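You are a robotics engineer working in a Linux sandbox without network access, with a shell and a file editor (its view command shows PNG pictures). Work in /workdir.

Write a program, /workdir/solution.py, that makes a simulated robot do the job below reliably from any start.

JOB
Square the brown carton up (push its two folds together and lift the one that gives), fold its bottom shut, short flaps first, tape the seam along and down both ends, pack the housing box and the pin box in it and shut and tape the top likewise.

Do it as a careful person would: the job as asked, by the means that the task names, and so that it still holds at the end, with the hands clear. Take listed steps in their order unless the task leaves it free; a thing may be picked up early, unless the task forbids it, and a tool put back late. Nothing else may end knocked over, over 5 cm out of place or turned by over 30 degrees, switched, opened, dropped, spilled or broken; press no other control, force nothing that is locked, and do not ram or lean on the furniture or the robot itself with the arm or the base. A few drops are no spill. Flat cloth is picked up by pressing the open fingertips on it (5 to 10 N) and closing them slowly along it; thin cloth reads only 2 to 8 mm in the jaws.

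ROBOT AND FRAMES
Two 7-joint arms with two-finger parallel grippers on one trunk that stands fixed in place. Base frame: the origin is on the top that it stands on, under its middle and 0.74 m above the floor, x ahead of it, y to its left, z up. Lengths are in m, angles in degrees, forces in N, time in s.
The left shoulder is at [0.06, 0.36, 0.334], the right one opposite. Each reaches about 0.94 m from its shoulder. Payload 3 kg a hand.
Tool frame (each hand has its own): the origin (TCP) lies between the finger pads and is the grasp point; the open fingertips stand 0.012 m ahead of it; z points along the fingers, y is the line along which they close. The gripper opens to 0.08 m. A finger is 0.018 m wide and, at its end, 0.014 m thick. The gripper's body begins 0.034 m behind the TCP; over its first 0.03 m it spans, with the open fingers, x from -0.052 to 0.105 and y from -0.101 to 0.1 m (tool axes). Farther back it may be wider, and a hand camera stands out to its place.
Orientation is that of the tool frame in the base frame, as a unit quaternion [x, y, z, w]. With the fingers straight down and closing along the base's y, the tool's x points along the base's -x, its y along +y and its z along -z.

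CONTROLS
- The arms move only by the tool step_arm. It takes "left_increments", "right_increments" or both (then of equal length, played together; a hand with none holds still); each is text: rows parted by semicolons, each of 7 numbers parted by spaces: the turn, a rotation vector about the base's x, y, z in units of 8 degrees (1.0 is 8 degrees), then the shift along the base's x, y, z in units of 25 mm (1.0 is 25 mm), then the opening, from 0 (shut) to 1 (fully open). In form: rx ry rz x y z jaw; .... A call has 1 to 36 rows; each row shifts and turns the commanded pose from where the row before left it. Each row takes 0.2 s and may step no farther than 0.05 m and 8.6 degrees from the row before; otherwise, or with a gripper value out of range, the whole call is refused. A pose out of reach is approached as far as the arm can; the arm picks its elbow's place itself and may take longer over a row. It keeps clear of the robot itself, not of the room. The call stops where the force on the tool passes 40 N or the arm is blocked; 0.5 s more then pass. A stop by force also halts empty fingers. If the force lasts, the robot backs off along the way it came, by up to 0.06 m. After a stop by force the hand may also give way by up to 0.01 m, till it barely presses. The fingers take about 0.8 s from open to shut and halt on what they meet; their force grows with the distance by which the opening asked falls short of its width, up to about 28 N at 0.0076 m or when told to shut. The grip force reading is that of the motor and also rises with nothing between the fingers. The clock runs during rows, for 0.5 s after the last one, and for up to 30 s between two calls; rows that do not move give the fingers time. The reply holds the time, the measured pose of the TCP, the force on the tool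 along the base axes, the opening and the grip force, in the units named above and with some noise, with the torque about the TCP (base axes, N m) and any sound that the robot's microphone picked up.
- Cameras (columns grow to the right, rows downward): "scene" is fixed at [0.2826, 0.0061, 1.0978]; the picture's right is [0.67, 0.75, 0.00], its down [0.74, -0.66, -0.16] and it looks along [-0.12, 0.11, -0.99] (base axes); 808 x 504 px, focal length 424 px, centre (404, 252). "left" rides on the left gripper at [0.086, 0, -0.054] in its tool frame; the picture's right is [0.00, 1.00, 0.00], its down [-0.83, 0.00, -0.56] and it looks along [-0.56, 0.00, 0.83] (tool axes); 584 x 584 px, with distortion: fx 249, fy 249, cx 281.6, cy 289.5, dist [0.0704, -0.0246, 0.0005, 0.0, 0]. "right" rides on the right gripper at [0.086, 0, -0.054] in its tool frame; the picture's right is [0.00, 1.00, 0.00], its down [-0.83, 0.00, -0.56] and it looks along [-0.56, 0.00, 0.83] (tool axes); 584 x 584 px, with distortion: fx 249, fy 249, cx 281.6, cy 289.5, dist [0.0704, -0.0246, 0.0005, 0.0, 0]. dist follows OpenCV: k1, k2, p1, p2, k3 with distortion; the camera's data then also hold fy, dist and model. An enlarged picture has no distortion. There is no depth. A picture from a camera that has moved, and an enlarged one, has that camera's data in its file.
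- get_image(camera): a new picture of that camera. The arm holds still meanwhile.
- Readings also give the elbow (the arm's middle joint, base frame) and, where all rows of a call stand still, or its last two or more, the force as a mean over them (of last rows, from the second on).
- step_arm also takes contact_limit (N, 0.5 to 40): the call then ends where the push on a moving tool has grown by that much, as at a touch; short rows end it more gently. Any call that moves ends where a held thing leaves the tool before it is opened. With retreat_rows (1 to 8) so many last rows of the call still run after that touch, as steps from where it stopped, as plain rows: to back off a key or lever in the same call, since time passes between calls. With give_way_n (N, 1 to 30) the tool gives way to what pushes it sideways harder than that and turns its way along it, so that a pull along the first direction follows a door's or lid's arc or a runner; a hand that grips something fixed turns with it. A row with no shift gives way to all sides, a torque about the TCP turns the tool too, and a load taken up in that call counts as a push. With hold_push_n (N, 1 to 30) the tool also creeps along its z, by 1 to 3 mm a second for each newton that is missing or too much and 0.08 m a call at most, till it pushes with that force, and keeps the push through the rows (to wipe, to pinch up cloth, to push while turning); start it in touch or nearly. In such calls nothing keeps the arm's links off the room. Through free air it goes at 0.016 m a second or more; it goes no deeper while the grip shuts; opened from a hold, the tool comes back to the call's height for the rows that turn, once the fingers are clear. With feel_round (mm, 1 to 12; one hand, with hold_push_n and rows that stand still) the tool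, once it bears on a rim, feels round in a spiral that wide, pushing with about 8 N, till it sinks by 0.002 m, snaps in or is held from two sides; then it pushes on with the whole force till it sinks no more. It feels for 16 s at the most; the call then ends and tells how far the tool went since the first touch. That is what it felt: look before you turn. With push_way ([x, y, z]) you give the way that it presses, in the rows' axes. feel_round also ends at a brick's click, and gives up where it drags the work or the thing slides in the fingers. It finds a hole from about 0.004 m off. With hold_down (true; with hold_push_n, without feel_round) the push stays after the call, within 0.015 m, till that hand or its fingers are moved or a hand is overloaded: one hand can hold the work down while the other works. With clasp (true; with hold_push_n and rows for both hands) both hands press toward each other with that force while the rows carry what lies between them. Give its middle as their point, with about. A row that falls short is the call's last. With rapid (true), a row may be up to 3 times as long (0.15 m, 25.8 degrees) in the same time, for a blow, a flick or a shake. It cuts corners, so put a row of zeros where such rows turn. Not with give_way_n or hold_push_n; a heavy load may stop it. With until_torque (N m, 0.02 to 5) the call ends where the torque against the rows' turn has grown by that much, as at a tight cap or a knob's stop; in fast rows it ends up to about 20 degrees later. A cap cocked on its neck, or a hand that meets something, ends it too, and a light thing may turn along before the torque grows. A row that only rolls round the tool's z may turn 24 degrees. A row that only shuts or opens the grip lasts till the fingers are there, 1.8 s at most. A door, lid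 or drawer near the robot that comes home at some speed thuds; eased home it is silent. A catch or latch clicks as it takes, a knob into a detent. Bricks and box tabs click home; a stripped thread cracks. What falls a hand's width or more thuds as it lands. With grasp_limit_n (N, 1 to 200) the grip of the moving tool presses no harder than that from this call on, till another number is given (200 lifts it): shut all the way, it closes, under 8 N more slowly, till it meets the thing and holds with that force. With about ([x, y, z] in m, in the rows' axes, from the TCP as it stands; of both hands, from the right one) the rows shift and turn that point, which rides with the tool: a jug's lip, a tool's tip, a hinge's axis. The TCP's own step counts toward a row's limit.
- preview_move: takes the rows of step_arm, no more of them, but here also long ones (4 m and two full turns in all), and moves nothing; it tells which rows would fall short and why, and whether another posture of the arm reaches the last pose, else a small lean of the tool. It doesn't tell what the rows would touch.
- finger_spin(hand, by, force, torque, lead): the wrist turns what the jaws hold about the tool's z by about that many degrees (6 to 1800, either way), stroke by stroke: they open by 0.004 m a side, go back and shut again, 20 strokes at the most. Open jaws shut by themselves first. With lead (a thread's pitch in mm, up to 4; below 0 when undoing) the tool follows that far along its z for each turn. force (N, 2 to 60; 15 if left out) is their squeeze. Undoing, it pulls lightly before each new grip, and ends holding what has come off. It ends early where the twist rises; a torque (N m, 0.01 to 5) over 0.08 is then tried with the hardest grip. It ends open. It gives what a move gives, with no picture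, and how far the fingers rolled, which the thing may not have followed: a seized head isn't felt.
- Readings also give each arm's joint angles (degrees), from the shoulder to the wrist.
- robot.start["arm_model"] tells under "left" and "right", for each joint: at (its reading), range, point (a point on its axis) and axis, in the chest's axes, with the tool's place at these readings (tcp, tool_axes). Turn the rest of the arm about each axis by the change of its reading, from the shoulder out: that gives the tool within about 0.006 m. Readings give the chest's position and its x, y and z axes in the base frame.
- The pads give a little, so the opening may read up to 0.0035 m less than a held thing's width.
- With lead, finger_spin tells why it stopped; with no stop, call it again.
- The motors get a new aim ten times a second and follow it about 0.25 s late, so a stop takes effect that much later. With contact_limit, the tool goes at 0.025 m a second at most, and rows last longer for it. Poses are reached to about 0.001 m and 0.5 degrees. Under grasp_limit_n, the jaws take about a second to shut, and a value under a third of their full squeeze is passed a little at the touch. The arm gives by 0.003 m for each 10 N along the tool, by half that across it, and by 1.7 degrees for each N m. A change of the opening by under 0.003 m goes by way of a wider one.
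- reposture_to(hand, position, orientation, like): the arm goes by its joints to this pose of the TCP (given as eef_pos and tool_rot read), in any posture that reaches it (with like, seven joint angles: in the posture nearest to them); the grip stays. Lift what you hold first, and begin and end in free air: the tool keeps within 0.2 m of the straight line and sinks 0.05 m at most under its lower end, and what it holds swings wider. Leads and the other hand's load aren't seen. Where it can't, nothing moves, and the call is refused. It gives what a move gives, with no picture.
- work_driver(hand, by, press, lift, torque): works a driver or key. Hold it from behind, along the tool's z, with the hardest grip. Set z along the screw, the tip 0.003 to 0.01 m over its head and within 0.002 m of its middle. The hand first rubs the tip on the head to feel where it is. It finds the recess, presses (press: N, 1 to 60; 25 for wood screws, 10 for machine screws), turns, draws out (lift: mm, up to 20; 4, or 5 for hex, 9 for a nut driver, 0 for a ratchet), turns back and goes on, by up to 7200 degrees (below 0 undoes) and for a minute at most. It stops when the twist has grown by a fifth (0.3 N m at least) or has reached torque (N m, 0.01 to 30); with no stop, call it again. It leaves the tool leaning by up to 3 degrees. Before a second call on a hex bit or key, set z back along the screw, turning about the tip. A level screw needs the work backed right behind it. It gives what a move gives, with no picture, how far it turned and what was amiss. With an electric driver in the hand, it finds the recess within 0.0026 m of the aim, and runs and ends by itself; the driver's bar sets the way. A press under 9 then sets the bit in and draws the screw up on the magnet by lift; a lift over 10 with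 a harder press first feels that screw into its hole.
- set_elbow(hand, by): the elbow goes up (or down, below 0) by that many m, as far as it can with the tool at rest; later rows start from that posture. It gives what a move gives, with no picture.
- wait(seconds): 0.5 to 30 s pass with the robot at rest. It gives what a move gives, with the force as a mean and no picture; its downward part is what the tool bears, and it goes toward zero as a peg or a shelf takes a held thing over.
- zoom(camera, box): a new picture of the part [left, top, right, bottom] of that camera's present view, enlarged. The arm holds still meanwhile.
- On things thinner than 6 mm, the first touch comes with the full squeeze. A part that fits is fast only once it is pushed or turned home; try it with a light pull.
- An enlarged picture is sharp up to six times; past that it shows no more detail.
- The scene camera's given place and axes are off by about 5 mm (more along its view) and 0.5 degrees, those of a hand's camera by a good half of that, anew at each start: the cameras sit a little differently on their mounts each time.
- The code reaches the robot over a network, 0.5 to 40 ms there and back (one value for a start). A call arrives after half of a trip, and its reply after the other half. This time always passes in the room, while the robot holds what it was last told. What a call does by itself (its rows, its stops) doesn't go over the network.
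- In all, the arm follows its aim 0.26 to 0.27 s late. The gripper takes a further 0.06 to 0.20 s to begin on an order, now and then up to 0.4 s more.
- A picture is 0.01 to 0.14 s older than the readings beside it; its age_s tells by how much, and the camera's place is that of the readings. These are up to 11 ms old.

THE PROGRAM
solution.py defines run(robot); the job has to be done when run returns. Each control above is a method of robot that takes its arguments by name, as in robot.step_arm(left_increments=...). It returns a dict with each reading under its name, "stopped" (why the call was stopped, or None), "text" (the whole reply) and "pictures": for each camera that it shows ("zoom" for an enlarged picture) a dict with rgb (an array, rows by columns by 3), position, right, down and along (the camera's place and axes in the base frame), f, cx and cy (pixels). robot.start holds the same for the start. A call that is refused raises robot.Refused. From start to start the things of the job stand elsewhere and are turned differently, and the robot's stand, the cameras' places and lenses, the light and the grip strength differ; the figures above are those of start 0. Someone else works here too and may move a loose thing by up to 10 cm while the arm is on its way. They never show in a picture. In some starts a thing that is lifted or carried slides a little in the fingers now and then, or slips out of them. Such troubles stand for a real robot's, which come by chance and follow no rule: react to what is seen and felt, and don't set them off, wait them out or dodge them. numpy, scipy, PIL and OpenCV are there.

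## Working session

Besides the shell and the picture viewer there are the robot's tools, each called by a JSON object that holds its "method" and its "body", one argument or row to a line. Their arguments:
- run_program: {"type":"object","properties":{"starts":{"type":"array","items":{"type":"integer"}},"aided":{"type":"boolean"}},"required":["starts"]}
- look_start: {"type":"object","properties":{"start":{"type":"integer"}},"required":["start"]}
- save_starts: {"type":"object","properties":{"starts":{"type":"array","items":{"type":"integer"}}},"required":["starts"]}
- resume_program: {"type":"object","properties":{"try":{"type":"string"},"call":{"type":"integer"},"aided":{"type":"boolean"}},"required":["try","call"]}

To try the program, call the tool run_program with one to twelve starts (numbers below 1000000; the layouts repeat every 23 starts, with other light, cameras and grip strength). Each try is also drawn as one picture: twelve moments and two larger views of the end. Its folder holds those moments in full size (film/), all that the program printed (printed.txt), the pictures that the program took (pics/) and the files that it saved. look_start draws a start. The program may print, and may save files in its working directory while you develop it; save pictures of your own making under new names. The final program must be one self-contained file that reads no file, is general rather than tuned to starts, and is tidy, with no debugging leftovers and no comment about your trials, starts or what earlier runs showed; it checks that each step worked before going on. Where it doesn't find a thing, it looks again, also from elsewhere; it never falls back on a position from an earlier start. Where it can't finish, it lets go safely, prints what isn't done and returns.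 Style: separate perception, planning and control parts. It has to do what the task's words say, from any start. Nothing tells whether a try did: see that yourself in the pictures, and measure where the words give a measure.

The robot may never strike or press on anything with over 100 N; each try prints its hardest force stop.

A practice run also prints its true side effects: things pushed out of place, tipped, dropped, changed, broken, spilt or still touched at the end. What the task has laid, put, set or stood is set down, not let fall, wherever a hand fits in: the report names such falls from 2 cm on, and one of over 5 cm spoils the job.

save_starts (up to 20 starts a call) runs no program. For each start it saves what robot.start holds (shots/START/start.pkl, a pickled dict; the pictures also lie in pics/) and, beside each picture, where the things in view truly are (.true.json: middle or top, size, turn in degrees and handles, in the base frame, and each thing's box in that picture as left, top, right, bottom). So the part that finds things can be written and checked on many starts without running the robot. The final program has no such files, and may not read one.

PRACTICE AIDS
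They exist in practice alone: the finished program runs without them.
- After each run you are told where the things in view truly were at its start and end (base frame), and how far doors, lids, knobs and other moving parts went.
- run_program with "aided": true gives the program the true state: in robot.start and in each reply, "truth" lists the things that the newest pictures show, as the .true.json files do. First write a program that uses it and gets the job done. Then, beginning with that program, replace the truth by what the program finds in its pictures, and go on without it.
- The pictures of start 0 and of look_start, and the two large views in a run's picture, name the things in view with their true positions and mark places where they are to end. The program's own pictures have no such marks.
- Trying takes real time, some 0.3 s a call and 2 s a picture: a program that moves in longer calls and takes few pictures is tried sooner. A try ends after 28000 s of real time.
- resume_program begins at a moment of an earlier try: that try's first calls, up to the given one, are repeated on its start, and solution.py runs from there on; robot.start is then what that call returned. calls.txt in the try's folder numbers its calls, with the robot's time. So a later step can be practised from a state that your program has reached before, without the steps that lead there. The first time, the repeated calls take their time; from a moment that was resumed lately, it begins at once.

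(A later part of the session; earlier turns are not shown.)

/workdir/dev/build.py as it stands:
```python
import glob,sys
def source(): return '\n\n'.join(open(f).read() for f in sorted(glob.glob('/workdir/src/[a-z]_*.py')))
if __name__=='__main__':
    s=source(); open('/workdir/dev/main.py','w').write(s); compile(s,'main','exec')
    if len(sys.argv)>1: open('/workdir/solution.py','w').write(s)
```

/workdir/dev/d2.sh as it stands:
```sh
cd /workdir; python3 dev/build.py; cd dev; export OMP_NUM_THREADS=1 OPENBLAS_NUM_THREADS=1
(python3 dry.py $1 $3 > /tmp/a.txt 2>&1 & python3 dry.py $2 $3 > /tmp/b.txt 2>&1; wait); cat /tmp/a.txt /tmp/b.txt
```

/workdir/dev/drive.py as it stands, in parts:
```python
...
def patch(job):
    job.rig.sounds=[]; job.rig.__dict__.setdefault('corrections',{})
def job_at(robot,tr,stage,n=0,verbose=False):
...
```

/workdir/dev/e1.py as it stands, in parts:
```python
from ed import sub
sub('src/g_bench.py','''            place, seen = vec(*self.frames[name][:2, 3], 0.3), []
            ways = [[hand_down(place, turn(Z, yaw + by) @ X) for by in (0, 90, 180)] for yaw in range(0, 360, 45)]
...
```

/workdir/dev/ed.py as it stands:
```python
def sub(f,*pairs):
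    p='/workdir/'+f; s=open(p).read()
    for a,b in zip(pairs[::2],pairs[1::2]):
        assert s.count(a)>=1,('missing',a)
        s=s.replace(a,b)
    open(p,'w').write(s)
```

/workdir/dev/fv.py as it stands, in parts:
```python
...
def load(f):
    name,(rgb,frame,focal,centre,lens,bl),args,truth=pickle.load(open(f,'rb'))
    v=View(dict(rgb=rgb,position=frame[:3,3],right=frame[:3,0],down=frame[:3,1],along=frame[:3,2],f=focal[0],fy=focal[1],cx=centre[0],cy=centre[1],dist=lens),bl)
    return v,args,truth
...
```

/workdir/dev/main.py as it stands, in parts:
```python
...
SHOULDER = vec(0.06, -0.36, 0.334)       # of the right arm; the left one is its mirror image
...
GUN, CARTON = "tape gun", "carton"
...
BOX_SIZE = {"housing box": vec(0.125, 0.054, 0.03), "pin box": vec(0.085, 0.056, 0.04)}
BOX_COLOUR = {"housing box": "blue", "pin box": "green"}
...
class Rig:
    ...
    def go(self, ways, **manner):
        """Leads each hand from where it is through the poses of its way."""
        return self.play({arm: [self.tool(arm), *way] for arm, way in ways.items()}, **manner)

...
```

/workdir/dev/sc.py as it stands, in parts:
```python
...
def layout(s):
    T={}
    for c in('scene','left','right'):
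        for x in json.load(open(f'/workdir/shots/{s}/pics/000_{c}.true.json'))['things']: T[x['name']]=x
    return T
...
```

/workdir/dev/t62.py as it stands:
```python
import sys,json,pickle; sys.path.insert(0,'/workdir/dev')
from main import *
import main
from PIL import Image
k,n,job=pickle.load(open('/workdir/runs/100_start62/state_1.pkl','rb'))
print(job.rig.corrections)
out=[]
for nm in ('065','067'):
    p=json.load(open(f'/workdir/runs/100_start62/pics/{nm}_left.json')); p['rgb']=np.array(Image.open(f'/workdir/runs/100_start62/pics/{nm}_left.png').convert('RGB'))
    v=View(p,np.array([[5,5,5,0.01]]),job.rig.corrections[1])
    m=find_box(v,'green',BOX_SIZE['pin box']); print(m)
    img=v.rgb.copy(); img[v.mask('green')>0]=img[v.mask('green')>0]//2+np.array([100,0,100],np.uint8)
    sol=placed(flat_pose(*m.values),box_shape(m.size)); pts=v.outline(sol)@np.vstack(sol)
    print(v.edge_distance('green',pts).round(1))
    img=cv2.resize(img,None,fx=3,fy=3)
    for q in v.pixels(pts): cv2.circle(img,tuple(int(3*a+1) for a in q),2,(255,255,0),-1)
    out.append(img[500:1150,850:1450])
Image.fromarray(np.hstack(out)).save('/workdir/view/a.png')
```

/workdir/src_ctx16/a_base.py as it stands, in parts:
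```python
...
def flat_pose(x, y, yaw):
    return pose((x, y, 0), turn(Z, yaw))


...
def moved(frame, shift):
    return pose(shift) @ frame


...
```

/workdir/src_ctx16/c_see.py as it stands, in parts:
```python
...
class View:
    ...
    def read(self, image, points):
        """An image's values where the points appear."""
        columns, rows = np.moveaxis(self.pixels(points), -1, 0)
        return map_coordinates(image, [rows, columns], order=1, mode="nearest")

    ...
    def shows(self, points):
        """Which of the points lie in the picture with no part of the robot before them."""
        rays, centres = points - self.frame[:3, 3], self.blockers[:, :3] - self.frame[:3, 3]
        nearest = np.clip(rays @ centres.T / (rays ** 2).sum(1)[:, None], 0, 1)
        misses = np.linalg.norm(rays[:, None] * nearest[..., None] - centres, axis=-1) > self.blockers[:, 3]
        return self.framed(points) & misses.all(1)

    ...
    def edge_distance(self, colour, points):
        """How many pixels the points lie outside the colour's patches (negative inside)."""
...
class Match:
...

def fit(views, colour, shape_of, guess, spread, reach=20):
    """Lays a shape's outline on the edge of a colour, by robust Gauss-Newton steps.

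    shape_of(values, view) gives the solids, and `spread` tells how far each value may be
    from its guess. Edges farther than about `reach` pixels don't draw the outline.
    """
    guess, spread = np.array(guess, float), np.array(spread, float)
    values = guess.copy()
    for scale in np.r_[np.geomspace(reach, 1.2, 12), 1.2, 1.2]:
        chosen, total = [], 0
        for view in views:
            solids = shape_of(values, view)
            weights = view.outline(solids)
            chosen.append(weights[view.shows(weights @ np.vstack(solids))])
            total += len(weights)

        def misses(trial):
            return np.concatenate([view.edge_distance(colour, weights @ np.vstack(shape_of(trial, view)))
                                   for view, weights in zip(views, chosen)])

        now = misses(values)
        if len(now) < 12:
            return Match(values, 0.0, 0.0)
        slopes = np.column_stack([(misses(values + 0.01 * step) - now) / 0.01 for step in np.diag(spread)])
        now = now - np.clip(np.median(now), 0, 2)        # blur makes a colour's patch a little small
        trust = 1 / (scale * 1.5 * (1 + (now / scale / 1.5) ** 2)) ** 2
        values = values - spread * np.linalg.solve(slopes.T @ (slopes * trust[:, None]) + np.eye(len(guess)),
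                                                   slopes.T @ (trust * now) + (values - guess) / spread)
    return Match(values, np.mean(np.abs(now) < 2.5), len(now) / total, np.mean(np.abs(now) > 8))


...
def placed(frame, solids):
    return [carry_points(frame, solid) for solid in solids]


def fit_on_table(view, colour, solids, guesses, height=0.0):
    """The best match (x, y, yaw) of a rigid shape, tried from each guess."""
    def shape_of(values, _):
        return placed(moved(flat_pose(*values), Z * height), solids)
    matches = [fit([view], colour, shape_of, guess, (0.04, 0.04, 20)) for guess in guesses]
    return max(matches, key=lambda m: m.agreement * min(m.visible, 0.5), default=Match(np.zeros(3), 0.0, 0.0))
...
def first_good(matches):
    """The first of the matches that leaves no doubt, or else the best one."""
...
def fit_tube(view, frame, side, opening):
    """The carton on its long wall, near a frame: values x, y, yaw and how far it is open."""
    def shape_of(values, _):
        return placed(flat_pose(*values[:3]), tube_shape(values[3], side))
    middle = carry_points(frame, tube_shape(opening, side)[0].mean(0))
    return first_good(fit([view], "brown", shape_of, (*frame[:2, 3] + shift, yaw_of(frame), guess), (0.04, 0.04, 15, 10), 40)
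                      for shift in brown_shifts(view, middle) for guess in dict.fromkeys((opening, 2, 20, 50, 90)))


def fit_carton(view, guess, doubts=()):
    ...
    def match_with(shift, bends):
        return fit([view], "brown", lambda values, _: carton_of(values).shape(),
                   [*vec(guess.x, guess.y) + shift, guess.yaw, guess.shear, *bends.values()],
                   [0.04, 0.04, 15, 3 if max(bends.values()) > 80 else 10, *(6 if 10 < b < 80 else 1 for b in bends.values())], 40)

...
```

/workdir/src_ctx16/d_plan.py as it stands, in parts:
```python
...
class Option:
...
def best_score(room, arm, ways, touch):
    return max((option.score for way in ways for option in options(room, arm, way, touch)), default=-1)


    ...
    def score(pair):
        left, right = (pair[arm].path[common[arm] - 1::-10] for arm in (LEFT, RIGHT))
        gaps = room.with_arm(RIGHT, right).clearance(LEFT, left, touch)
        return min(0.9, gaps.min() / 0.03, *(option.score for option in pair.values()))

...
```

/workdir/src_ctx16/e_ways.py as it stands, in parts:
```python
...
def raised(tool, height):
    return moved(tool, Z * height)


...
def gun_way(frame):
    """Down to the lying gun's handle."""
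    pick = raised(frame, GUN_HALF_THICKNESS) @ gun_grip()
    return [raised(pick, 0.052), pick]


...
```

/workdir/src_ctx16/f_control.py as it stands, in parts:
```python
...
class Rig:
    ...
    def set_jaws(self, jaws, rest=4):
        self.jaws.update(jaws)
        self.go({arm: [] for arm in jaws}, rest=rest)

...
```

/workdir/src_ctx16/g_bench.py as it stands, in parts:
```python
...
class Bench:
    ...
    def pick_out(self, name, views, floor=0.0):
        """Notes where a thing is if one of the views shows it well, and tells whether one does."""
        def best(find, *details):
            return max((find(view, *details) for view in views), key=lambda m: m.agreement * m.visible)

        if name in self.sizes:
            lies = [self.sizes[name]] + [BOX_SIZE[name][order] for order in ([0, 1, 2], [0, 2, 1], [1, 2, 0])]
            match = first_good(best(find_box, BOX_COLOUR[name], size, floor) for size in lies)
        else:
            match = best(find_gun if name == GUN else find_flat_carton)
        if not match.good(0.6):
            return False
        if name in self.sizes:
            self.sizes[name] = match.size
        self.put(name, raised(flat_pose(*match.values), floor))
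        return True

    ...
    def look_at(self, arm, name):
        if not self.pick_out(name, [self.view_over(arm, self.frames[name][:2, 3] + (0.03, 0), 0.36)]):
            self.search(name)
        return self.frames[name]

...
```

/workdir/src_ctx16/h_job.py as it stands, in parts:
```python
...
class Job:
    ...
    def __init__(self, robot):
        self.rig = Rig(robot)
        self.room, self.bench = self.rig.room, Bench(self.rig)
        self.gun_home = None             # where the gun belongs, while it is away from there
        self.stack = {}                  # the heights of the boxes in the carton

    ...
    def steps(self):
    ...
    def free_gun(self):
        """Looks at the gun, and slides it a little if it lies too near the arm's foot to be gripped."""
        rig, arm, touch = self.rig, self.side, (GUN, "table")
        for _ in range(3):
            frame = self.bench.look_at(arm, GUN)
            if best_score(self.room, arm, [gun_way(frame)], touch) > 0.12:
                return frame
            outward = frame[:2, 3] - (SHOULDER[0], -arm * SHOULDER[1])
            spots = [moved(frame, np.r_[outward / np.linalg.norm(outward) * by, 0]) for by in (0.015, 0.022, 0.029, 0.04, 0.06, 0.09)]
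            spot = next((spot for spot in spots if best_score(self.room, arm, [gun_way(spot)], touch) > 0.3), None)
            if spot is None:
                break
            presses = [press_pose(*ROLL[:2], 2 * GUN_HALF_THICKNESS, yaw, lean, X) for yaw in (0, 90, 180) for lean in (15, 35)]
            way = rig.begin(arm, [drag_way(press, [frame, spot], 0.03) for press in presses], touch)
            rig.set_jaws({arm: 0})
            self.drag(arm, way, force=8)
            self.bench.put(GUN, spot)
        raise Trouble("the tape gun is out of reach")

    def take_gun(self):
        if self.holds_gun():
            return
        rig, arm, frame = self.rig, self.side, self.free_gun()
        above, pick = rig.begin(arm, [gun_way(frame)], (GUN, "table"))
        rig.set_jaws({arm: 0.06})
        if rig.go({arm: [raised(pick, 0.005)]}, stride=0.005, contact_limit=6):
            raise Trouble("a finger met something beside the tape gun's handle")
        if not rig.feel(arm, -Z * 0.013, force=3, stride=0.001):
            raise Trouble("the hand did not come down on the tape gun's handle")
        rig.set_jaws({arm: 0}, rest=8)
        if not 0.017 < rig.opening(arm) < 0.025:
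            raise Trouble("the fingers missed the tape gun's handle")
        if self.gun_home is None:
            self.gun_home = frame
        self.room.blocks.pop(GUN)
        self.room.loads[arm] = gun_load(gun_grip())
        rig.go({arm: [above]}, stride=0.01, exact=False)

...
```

```bash
cd /workdir; cat dev/ed.py; python3 - <<'E'
import sys; sys.path.insert(0,'dev')
from ed import sub
sub('src/c_see.py',
'''def fit(views, colour, shape_of, guess, spread, reach=20):
    """Lays a shape's outline on the edge of a colour, by robust Gauss-Newton steps.

    shape_of(values, view) gives the solids, and `spread` tells how far each value may be
    from its guess. Edges farther than about `reach` pixels don't draw the outline.
    """
    guess, spread = np.array(guess, float), np.array(spread, float)
    values = guess.copy()
    for scale in np.r_[np.geomspace(reach, 1.2, 12), 1.2, 1.2]:
        chosen, total = [], 0
        for view in views:
            solids = shape_of(values, view)
            weights = view.outline(solids)
            chosen.append(weights[view.shows(weights @ np.vstack(solids))])
            total += len(weights)

        def misses(trial):
            return np.concatenate([view.edge_distance(colour, weights @ np.vstack(shape_of(trial, view)))
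                                   for view, weights in zip(views, chosen)])

        now = misses(values)
        if len(now) < 12:
            return Match(values, 0.0, 0.0)
''','''def fit(view, colour, shape_of, guess, spread, reach=20):
    """Lays a shape's outline on the edge of a colour, by robust Gauss-Newton steps.

    shape_of(values) gives the solids, and `spread` tells how far each value may be from
    its guess. Edges farther than about `reach` pixels don't draw the outline.
    """
    def misses(trial):
        return view.edge_distance(colour, shown @ np.vstack(shape_of(trial)))

    guess, spread = np.array(guess, float), np.array(spread, float)
    values = guess.copy()
    for scale in np.r_[np.geomspace(reach, 1.2, 12), 1.2, 1.2]:
        solids = shape_of(values)
        outline, corners = view.outline(solids), np.vstack(solids)
        shown = outline[view.shows(outline @ corners)]
        if len(shown) < 12:
            return Match(values, 0.0, 0.0)
        now = misses(values)
''',
'''    return Match(values, np.mean(np.abs(now) < 2.5), len(now) / total, np.mean(np.abs(now) > 8))''',
'''    near = max(2.5, 0.0025 * view.focal[0] / np.linalg.norm(corners.mean(0) - view.frame[:3, 3]))
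    return Match(values, np.mean(np.abs(now) < near), len(shown) / len(outline), np.mean(np.abs(now) > 8))''',
'''    def shape_of(values, _):
        return placed(moved(flat_pose(*values), Z * height), solids)
    matches = [fit([view], colour''','''    def shape_of(values):
        return placed(moved(flat_pose(*values), Z * height), solids)
    matches = [fit(view, colour''',
'''    def shape_of(values, _):
        return placed(flat_pose(*values[:3]), tube''','''    def shape_of(values):
        return placed(flat_pose(*values[:3]), tube''',
'first_good(fit([view], "brown"','first_good(fit(view, "brown"',
'return fit([view], "brown", lambda values, _: carton_of','return fit(view, "brown", lambda values: carton_of')
sub('src/g_bench.py',
'''            lies = [self.sizes[name]] + [BOX_SIZE[name][order] for order in ([0, 1, 2], [0, 2, 1], [1, 2, 0])]
            match = first_good(best(find_box, BOX_COLOUR[name], size, floor) for size in lies)
''','''            lies = [best(find_box, BOX_COLOUR[name], BOX_SIZE[name][order], floor) for order in ([0, 1, 2], [0, 2, 1], [1, 2, 0])]
            match = max(lies, key=lambda m: m.agreement * min(m.visible, 0.6) + 0.08 * (m.size[2] == self.sizes[name][2]))
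''')
sub('src/h_job.py',
'''        self.stack = {} ''','''        self.gun_room = 0.4              # the least score of a grip at which the gun is not slid to a better place
        self.stack = {} ''',
'''        rig, arm, touch = self.rig, self.side, (GUN, "table")
        for _ in range(3):
            frame = self.bench.look_at(arm, GUN)
            if best_score(self.room, arm, [gun_way(frame)], touch) > 0.12:
                return frame
            outward = frame[:2, 3] - (SHOULDER[0], -arm * SHOULDER[1])
            spots = [moved(frame, np.r_[outward / np.linalg.norm(outward) * by, 0]) for by in (0.015, 0.022, 0.029, 0.04, 0.06, 0.09)]
            spot = next((spot for spot in spots if best_score(self.room, arm, [gun_way(spot)], touch) > 0.3), None)
            if spot is None:
                break
''','''        def score(frame):
            return best_score(self.room, arm, [gun_way(frame)], touch)

        rig, arm, touch = self.rig, self.side, (GUN, "table")
        for _ in range(3):
            frame = self.bench.look_at(arm, GUN)
            if score(frame) > self.gun_room:
                return frame
            self.gun_room, outward = 0.12, np.r_[frame[:2, 3] - (SHOULDER[0], -arm * SHOULDER[1]), 0]
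            spots = {by: moved(frame, outward / np.linalg.norm(outward) * by) for by in (0.015, 0.022, 0.029, 0.04, 0.06, 0.09)}
            spot = next((spot for by, spot in spots.items() if score(spot) > (0.6 if by < 0.025 else 0.3)), None)
            if spot is None:
                continue
''',
'''        rig.set_jaws({arm: 0.06})
        if rig.go({arm: [raised(pick, 0.005)]}''','''        rig.jaws[arm] = 0.06
        rig.go({arm: [above]}, rest=4)
        if rig.go({arm: [raised(pick, 0.005)]}''')
E
grep -n "fit(\[" src/*.py dev/drive.py dev/dry.py; python3 dev/build.py; python3 dev/t62.py | grep Match
```

```text
def sub(f,*pairs):
    p='/workdir/'+f; s=open(p).read()
    for a,b in zip(pairs[::2],pairs[1::2]):
        assert s.count(a)>=1,('missing',a)
        s=s.replace(a,b)
    open(p,'w').write(s)
Match(values=array([ 0.07597187, -0.16665099, 73.55256252]), agreement=np.float64(0.9263157894736842), visible=1.0, stray=np.float64(0.0), size=array([0.085, 0.056, 0.04 ]))
Match(values=array([ 0.0752443 , -0.16665788, 73.26536433]), agreement=np.float64(0.9571428571428572), visible=1.0, stray=np.float64(0.0), size=array([0.085, 0.056, 0.04 ]))
```

```bash
cd /workdir; sed -i "s/    job.rig.sounds=\[\]; job.rig.__dict__.setdefault('corrections',{})/    job.rig.sounds=[]; job.rig.__dict__.setdefault('corrections',{}); job.__dict__.setdefault('gun_room',0.4)/" dev/drive.py; cd dev; python3 - <<'E'
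import os,re,glob,json
from sc import *
LJ=json.load(open('layouts.json'))
for d in sorted(glob.glob('/workdir/runs/*_start*')):
    f=d+'/log.txt'
    if not os.path.exists(f): continue
    L=open(f).read()
    if '== 0 ' not in L: continue
    s=int(d.split('start')[1]); k=s%23; T=layout(k); out=[]
    st={int(m.group(1)):m.start() for m in re.finditer(r'== (\d+) ',L)}
    def finds(name,a,b):
        seg=L[st.get(a,len(L)):st.get(b,len(L))]
        return [np.array(eval(m.group(1))) for m in re.finditer(name+r' (\[[^\]]*\]) a([\d.]+) v([\d.]+)',seg) if float(m.group(2))>0.8 and float(m.group(3))>0.6]
    B=finds('find_box',1,2)
    for n in BOX_SIZE:
        out.append(min([np.linalg.norm(b[:2]-T[n]['centre'][:2]) for b in B],default=9))
    C=finds('find_flat_carton',2,3); out.append(np.linalg.norm(C[0][:2]-LJ[str(k)]['flat'][:2]) if C else 9)
    G=finds('find_gun',6,7); out.append(np.linalg.norm(G[0][:2]-LJ[str(k)]['gun'][:2]) if G else 9)
    print(os.path.basename(d),np.round(out,3),'slip' if 'slipped' in L else '', len(re.findall('held thing left',L)))
E
```

```text
076_start1 [0.002 0.002 0.012 9.   ]  0
076_start15 [0.006 0.004 0.149 0.003] slip 2
077_start1 [0.002 0.002 0.012 0.002]  0
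077_start15 [0.006 0.004 0.15  0.003]  0
077_start4 [0.004 0.037 0.001 9.   ]  0
077_start6 [0.001 0.002 0.003 0.001]  3
081_start25 [0.003 0.003 0.004 0.003]  1
081_start27 [0.001 0.    0.134 0.004]  3
081_start30 [0.005 0.004 0.017 0.005]  4
081_start38 [0.008 0.008 0.154 0.01 ]  1
085_start25 [9 9 9 9]  0
085_start30 [9 9 9 9]  0
085_start38 [9 9 9 9]  0
085_start51 [9 9 9 9]  0
085_start57 [9 9 9 9]  0
085_start63 [9 9 9 9]  0
085_start72 [9 9 9 9]  0
085_start82 [9 9 9 9]  0
086_start38 [9 9 9 9]  0
086_start82 [9 9 9 9]  0
087_start38 [9 9 9 9]  0
088_start25 [9 9 9 9]  0
089_start30 [0.002 0.074 0.017 0.001]  5
089_start38 [0.002 0.001 0.157 0.003]  1
089_start63 [0.001 0.002 0.016 0.001]  2
089_start82 [0.002 0.165 0.012 0.006]  0
091_start34 [0.002 0.001 0.133 0.003]  6
091_start36 [0.    0.001 0.007 0.009]  0
091_start39 [0.    0.001 0.001 0.002]  1
091_start47 [0.002 0.002 0.008 0.003]  2
100_start105 [0.001 0.    0.004 0.008]  1
100_start118 [0.002 0.    0.006 0.004]  1
100_start131 [0.    0.    0.001 0.002]  0
100_start62 [0.001 0.004 0.    0.002]  0
```

```bash
cd /workdir; for r in 089_start30 089_start82; do echo $r; awk '/== 1 /,/== 2 /' runs/$r/log.txt | grep "find_box" | grep -v "a0.00" | cut -c1-90 | head -24; done; for r in 091_start34 081_start27; do grep -m3 find_flat runs/$r/log.txt | cut -c1-90; done; python3 -c "
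import json; L=json.load(open('dev/layouts.json')); print(L['11'],L['4'],L['15'])"; cd dev; python3 -c "
from sc import *
for k in (7,13): print({n:layout(k)[n]['centre'] for n in BOX_SIZE})"
```

```text
089_start30
   [41|pic9] find_box [0.2, -0.205, 14.477] a0.85 v1.00 | 
   [41|pic9] find_box [0.2, -0.205, 14.477] a0.85 v1.00 | 
   [41|pic9] find_box [0.198, -0.197, 14.311] a0.48 v1.00 | 
   [41|pic9] find_box [0.164, -0.212, 14.601] a0.49 v1.00 | 
   [53|pic10] find_box [0.126, -0.174, 103.553] a0.73 v0.53 | 
   [53|pic10] find_box [0.126, -0.174, 103.553] a0.73 v0.53 | 
   [53|pic10] find_box [0.119, -0.175, 104.103] a0.59 v0.69 | 
   [53|pic10] find_box [0.113, -0.14, 103.521] a0.61 v0.50 | 
   [57|pic11] find_box [0.119, -0.167, 103.291] a1.00 v1.00 | 
   [60|pic12] find_box [0.129, -0.173, 103.97] a0.99 v1.00 | 
   [70|pic13] find_box [0.201, -0.151, 104.049] a1.00 v1.00 | 
089_start82
   [38|pic9] find_box [0.233, 0.169, 90.161] a1.00 v1.00 | 
   [49|pic10] find_box [0.039, 0.196, 114.172] a0.76 v0.99 | 
   [49|pic10] find_box [0.039, 0.196, 114.172] a0.76 v0.99 | 
   [49|pic10] find_box [0.041, 0.186, 124.838] a0.29 v1.00 | 
   [49|pic10] find_box [0.046, 0.161, 114.298] a0.28 v1.00 | 
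   [60|pic11] find_box [0.197, 0.151, 114.972] a0.89 v1.00 | 
   [71|pic12] find_flat_carton [0.222, -0.181, 13.954] a0.78 v0.71 | 
   [80|pic13] find_flat_carton [0.215, -0.046, 11.175] a0.81 v0.93 | 
   [108|pic14] find_flat_carton [0.209, -0.032, -0.143] a0.85 v0.94 | 
   [60|pic8] find_flat_carton [0.206, -0.167, 18.332] a0.77 v0.69 | 
   [69|pic9] find_flat_carton [0.214, -0.044, 12.836] a0.74 v0.92 | 
   [91|pic10] find_flat_carton [0.207, -0.033, -0.561] a0.82 v0.95 | 
{'flat': [0.222, -0.179, 13.0], 'leaf': [0.471, -0.053, -87.0], 'gun': [0.194, -0.513, 13]} {'flat': [0.206, -0.167, 18.0], 'leaf': [0.537, -0.137, -85.0], 'gun': [0.251, -0.562, 6]} {'flat': [0.183, -0.188, 10.0], 'leaf': [0.49, -0.091, -76.0], 'gun': [0.246, -0.492, 3.0]}
{'housing box': [0.198, -0.205, 0.015], 'pin box': [0.045, -0.175, 0.02]}
{'housing box': [0.233, 0.171, 0.015], 'pin box': [0.039, 0.197, 0.02]}
```

```bash
cd /workdir; sed -n 45,80p dev/dry.py | cut -c1-240; time sh dev/d2.sh 3 13 7
```

```text
    def survey():
        for arm in ARM_NAME: b.overviews(arm)
        for n,f in F.items(): b.put(n,f)
        if lf: job.room.blocks['leaflet']=leafblock(*lf)
        b.side=side
    b.survey=survey; once=[1]
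    def pick_out(name,*a):
        if name==CARTON and abs(b.frames[name][1,3])<0.05 and once: once.pop(); b.put(name,b.frames[name]@flat_pose(0.01,-0.01*side,yaw_of(F[CARTON])+3))
        return True
    b.pick_out=pick_out
    main.fit_tube=lambda v,f,s,o:Match(vec(*f[:2,3],yaw_of(f),o),1,1)
    main.fit_carton=lambda v,g,d:(g,Match(0,1,1))
    main.seam_taped=main.end_taped=lambda *a:True; main.handle_end=lambda v:1; main.camera_correction=lambda *a:pose(); job.tape_runs=lambda:False
    main.find_box=lambda v,c,size,floor:(lambda f:Match(vec(*f[:2,3],yaw_of(f)),1,1))(b.frames['housing box' if c=='blue' else 'pin box'])
    def pt(*a):
        p=PT(*a)
        if p and 'rating' not in caller(): LOG.append('plan %.2f'%(p.score if p else -9)+f' x{a[2].x:.3f} g{p.gun.score:.2f} h{p.holder.score:.2f} b{p.backstop.score:.2f} '+(' | '.join(parts(replace(a[0],loads={a[1]:gun_load(a[3]),-a[1]:NO_
        return p
    main.plan_taping=pt
    main.print=lambda *a,**k:LOG.append('plan %.2f'%a[1]) if str(a[0])=='plan' else None
    def ranked(room,arm,found):
        r=RK(room,arm,found)
        if not r or r[0].score<0.3:
            o=r[0] if r else max(found,key=lambda o:o.score,default=None)
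            LOG.append(f'{caller()} {o.score:.2f} '+parts(room,arm,o,('table',CARTON)) if o else caller()+' none')
        return r
    main.ranked=ranked; LOG.clear(); t=time.time()
    for i,(name,step) in enumerate(job.steps()[:upto]):
        n=len(LOG)
        try: step()
        except Trouble as e: LOG.append(f'FAIL {i} {name}: {e}'); break
    print(f'== {k} side {side} {time.time()-t:.0f}s',*dict.fromkeys(LOG),sep='\n   ',flush=True)
    return job
RK=main.ranked; PT=main.plan_taping
if __name__=='__main__':
    for k in sys.argv[1].split(','): dry(int(k),int(sys.argv[2]) if len(sys.argv)>2 else 99)
== 3 side -1 27s
   plan 0.66 x0.190 g0.68 h0.62 b1.00 
== 13 side -1 27s
   plan 0.66 x0.190 g0.68 h0.62 b1.00 
   tape/take_gun/free_gun 0.21 jm:4.655 dex:0.064 base:0.006 tape gun:0.001
real	0m27.782s
user	0m51.286s
sys	0m3.199s
```

```bash
cd /workdir; cp dev/wrapper.py solution.py; cat solution.py
```

```text
import sys; sys.path.insert(0,'/workdir/dev'); import drive
def run(robot):
    drive.quiet(robot,verbose=True)
```

{"method": "run_program", "body": {
  "starts": [48,74,33,35]
}}

```text
start 48: the program ran to its end; ended at 1319 s after 704 calls; force stops 3, the hardest at 56 N; side effects: none; picture: runs/101_start48/film.png
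truly, at the start (base frame, m): housing box middle [0.092, 0.176, 0.015], turned 35.0 degrees; brown carton inside top [0.09, -0.165, 0.089], turned -90.0 degrees; pin box middle [0.215, 0.147, 0.02], turned -77.0 degrees; leaflet middle [0.529, -0.25, 0.133], turned -90.0 degrees; red tape gun middle [0.164, -0.586, 0.029], turned 10.0 degrees; brown carton back top flap middle [0.229, -0.335, 0.012], turned to 0.0 degrees (shut 90.0, open 0.0); brown carton back wall middle [0.135, -0.335, 0.012], turned to 178.0 degrees (shut 90.0, open 0.0)
truly, at the end (base frame, m): brown carton middle [0.29, 0.003, 0.052], turned -89.0 degrees; housing box middle [0.146, 0.212, 0.015], turned 1.0 degrees; brown carton inside top [0.204, 0.002, 0.008], turned -89.0 degrees; pin box middle [0.265, 0.367, 0.02], turned 0.0 degrees
truly, parts that move: brown carton back top flap turns from 90 (shut) to 0 (open) degrees: 0 at the start, -0.2 to 4.1 on the way, 0.1 at the end; brown carton back wall turns from 90 (shut) to 0 (open) degrees: 178 at the start, 45 to 178 on the way, 92.2 at the end; brown carton left top flap turns from 90 (shut) to 0 (open) degrees: 0 at the start, 0 to 0.3 on the way, 0.2 at the end; brown carton left wall turns from 90 (shut) to 0 (open) degrees: 2 at the start, 2 to 135 on the way, 87.8 at the end; brown carton front top flap turns from 90 (shut) to 0 (open) degrees: 0 at the start, -0.2 to 3.8 on the way, 0.8 at the end; brown carton left bottom flap turns from 90 (shut) to 0 (open) degrees: 0 at the start, 0 to 164.8 on the way, 91.4 at the end; brown carton front bottom flap turns from 90 (shut) to 0 (open) degrees: 0 at the start, -0.8 to 90.4 on the way, 90.3 at the end; brown carton back bottom flap turns from 90 (shut) to 0 (open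) degrees: 0 at the start, -1 to 90.4 on the way, 89.9 at the end
While trying to turn the carton upright: stopped (left hand): the force on the tool passed its limit at 40 N (the readings are from after the stop); the commanded pose is
While trying to turn the carton upright: stopped in row 4 (left hand): the force on the tool passed its limit at 47 N (the readings are from after the stop); the commande
While trying to turn the carton upright: stopped in row 5 (left hand): the force on the tool passed its limit at 56 N (the readings are from after the stop); the commande
While trying to pack the boxes: the housing box is out of reach.
While trying to pack the boxes: the housing box is out of reach.
While trying to pack the boxes: the housing box is out of reach.
While trying to pack the boxes: the housing box is out of reach.
While trying to pack the boxes: the housing box is out of reach.
While trying to pack the boxes: the housing box is out of reach.
While trying to pack the boxes: the housing box is out of reach.
While trying to pack the boxes: the housing box is out of reach.
GAVE UP
real 1503s

start 74: the program ran to its end; ended at 1507 s after 708 calls; force stops 0; side effects: none; picture: runs/101_start74/film.png
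truly, at the start (base frame, m): brown carton middle [0.144, -0.173, 0.002], turned -89.0 degrees; housing box middle [0.067, 0.124, 0.015], turned -100.0 degrees; brown carton inside top [0.1, -0.174, 0.089], turned -89.0 degrees; pin box middle [0.343, 0.045, 0.02], turned -138.0 degrees; leaflet middle [0.523, -0.193, 0.133], turned -91.0 degrees; red tape gun middle [0.243, -0.574, 0.029], turned -3.0 degrees; brown carton right top flap middle [0.237, -0.377, 0.005], turned to -0.0 degrees (shut 90.0, open 0.0); brown carton back top flap middle [0.24, -0.342, 0.012], turned to 0.0 degrees (shut 90.0, open 0.0); brown carton back wall middle [0.147, -0.343, 0.012], turned to 178.0 degrees (shut 90.0, open 0.0)
truly, at the end (base frame, m): brown carton middle [0.272, -0.023, 0.052], turned -94.0 degrees; brown carton left top flap middle [0.193, 0.058, 0.096], turned to 93.7 degrees (shut 90.0, open 0.0); brown carton left wall middle [0.194, 0.101, 0.052], turned to 87.9 degrees (shut 90.0, open 0.0); brown carton front top flap middle [0.229, -0.02, 0.103], turned to 90.3 degrees (shut 90.0, open 0.0); brown carton back top flap middle [0.142, -0.02, 0.103], turned to 90.3 degrees (shut 90.0, open 0.0); brown carton back wall middle [0.099, -0.017, 0.052], turned to 92.1 degrees (shut 90.0, open 0.0); brown carton right top flap middle [0.179, -0.099, 0.097], turned to 93.4 degrees (shut 90.0, open 0.0); brown carton right wall middle [0.177, -0.142, 0.052], turned to 87.9 degrees (shut 90.0, open 0.0); clipboard middle [0.5, 0.28, 0.009], turned -84.0 degrees; leaflet middle [0.523, -0.193, 0.133], turned -91.0 degrees
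truly, parts that move: brown carton right top flap turns from 90 (shut) to 0 (open) degrees: -0 at the start, -0 to 161.9 on the way, 93.4 at the end; brown carton back top flap turns from 90 (shut) to 0 (open) degrees: 0 at the start, -1.7 to 90.4 on the way, 90.3 at the end; brown carton back wall turns from 90 (shut) to 0 (open) degrees: 178 at the start, 45 to 178 on the way, 92.1 at the end; brown carton left top flap turns from 90 (shut) to 0 (open) degrees: 0 at the start, -0.7 to 162.8 on the way, 93.7 at the end; brown carton front top flap turns from 90 (shut) to 0 (open) degrees: 0 at the start, 0 to 90.4 on the way, 90.3 at the end; brown carton left wall turns from 90 (shut) to 0 (open) degrees: 2 at the start, 2 to 135 on the way, 87.9 at the end; brown carton left bottom flap turns from 90 (shut) to 0 (open) degrees: 0 at the start, 0 to 164.2 on the way, 89.7 at the end; brown carton front bottom flap turns from 90 (shut) to 0 (open) degrees: 0 at the start, -1.1 to 90.4 on the way, 90 at the end
== reached 12 call 706 t 1507
real 1769s

start 33: the program ran to its end; ended at 1554 s after 722 calls; force stops 0; side effects: none; picture: runs/101_start33/film.png
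truly, at the start (base frame, m): housing box middle [0.036, 0.171, 0.015], turned -114.0 degrees; brown carton inside top [0.095, -0.138, 0.089], turned -76.0 degrees; pin box middle [0.229, 0.111, 0.02], turned 126.0 degrees; leaflet middle [0.498, -0.187, 0.133], turned -78.0 degrees; clipboard middle [0.5, 0.28, 0.009], turned -84.0 degrees; red tape gun middle [0.227, -0.554, 0.029], turned 27.0 degrees; brown carton back top flap middle [0.271, -0.269, 0.012], turned to 0.0 degrees (shut 90.0, open 0.0)
truly, at the end (base frame, m): brown carton middle [0.269, -0.022, 0.052], turned -93.0 degrees; brown carton left top flap middle [0.187, 0.058, 0.095], turned to 95.9 degrees (shut 90.0, open 0.0); brown carton left wall middle [0.188, 0.101, 0.052], turned to 87.8 degrees (shut 90.0, open 0.0); brown carton front top flap middle [0.225, -0.02, 0.103], turned to 90.3 degrees (shut 90.0, open 0.0); brown carton back top flap middle [0.138, -0.022, 0.103], turned to 90.4 degrees (shut 90.0, open 0.0); brown carton back wall middle [0.095, -0.019, 0.052], turned to 92.2 degrees (shut 90.0, open 0.0); brown carton right top flap middle [0.176, -0.1, 0.096], turned to 94.7 degrees (shut 90.0, open 0.0); brown carton right wall middle [0.175, -0.143, 0.052], turned to 87.8 degrees (shut 90.0, open 0.0); clipboard middle [0.5, 0.28, 0.009], turned -84.0 degrees; leaflet middle [0.498, -0.187, 0.133], turned -78.0 degrees
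truly, parts that move: brown carton back top flap turns from 90 (shut) to 0 (open) degrees: 0 at the start, -1.6 to 90.4 on the way, 90.4 at the end; brown carton left top flap turns from 90 (shut) to 0 (open) degrees: 0 at the start, 0 to 164.4 on the way, 95.9 at the end; brown carton front top flap turns from 90 (shut) to 0 (open) degrees: 0 at the start, -0.2 to 90.4 on the way, 90.3 at the end; brown carton left wall turns from 90 (shut) to 0 (open) degrees: 2 at the start, 2 to 135 on the way, 87.8 at the end; brown carton left bottom flap turns from 90 (shut) to 0 (open) degrees: 0 at the start, -0.1 to 168 on the way, 90.6 at the end; brown carton front bottom flap turns from 90 (shut) to 0 (open) degrees: 0 at the start, -0.8 to 90.4 on the way, 90 at the end; brown carton back wall turns from 90 (shut) to 0 (open) degrees: 178 at the start, 45 to 178 on the way, 92.2 at the end; brown carton back bottom flap turns from 90 (shut) to 0 (open) degrees: 0 at the start, 0 to 90.4 on the way, 90 at the end
While trying to pack the boxes: a finger met something beside the pin box.
== reached 12 call 720 t 1554
real 1832s

start 35: the program ran to its end; ended at 1593 s after 735 calls; force stops 0; side effects: none; picture: runs/101_start35/film.png
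truly, at the start (base frame, m): housing box middle [0.042, 0.162, 0.015], turned -24.0 degrees; brown carton inside top [0.134, -0.146, 0.089], turned -81.0 degrees; pin box middle [0.218, 0.146, 0.02], turned 116.0 degrees; clipboard middle [0.5, 0.28, 0.009], turned -84.0 degrees; leaflet middle [0.566, -0.134, 0.133], turned -90.0 degrees; brown carton right top flap middle [0.299, -0.328, 0.005], turned to -0.0 degrees (shut 90.0, open 0.0); red tape gun middle [0.255, -0.6, 0.029], turned 34.0 degrees; brown carton back top flap middle [0.297, -0.293, 0.012], turned to 0.0 degrees (shut 90.0, open 0.0); brown carton back wall middle [0.204, -0.307, 0.012], turned to 178.0 degrees (shut 90.0, open 0.0)
truly, at the end (base frame, m): brown carton middle [0.272, -0.021, 0.052], turned -94.0 degrees; brown carton left top flap middle [0.192, 0.061, 0.096], turned to 94.3 degrees (shut 90.0, open 0.0); brown carton left wall middle [0.193, 0.104, 0.052], turned to 88.0 degrees (shut 90.0, open 0.0); brown carton front top flap middle [0.229, -0.018, 0.103], turned to 90.3 degrees (shut 90.0, open 0.0); brown carton back top flap middle [0.142, -0.018, 0.103], turned to 90.4 degrees (shut 90.0, open 0.0); brown carton back wall middle [0.099, -0.015, 0.052], turned to 92.0 degrees (shut 90.0, open 0.0); brown carton right top flap middle [0.179, -0.096, 0.095], turned to 95.3 degrees (shut 90.0, open 0.0); brown carton right wall middle [0.177, -0.139, 0.052], turned to 88.0 degrees (shut 90.0, open 0.0); clipboard middle [0.5, 0.28, 0.009], turned -84.0 degrees; leaflet middle [0.566, -0.134, 0.133], turned -90.0 degrees
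truly, parts that move: brown carton right top flap turns from 90 (shut) to 0 (open) degrees: -0 at the start, -0 to 164.8 on the way, 95.3 at the end; brown carton back top flap turns from 90 (shut) to 0 (open) degrees: 0 at the start, -2 to 90.4 on the way, 90.4 at the end; brown carton back wall turns from 90 (shut) to 0 (open) degrees: 178 at the start, 45 to 178 on the way, 92 at the end; brown carton left top flap turns from 90 (shut) to 0 (open) degrees: 0 at the start, 0 to 165.5 on the way, 94.3 at the end; brown carton left wall turns from 90 (shut) to 0 (open) degrees: 2 at the start, 2 to 135 on the way, 88 at the end; brown carton front top flap turns from 90 (shut) to 0 (open) degrees: 0 at the start, -0.4 to 90.4 on the way, 90.3 at the end; brown carton left bottom flap turns from 90 (shut) to 0 (open) degrees: 0 at the start, 0 to 165.6 on the way, 90.9 at the end; brown carton front bottom flap turns from 90 (shut) to 0 (open) degrees: 0 at the start, -1.3 to 90.4 on the way, 90 at the end
While trying to fold the bottom's long flaps: a flap did not follow the fingertips.
While trying to fold the bottom's long flaps: the carton is not to be seen.
While trying to tape the bottom: the fingertips did not find what they were to drag.
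== reached 12 call 735 t 1593
real 1869s
```

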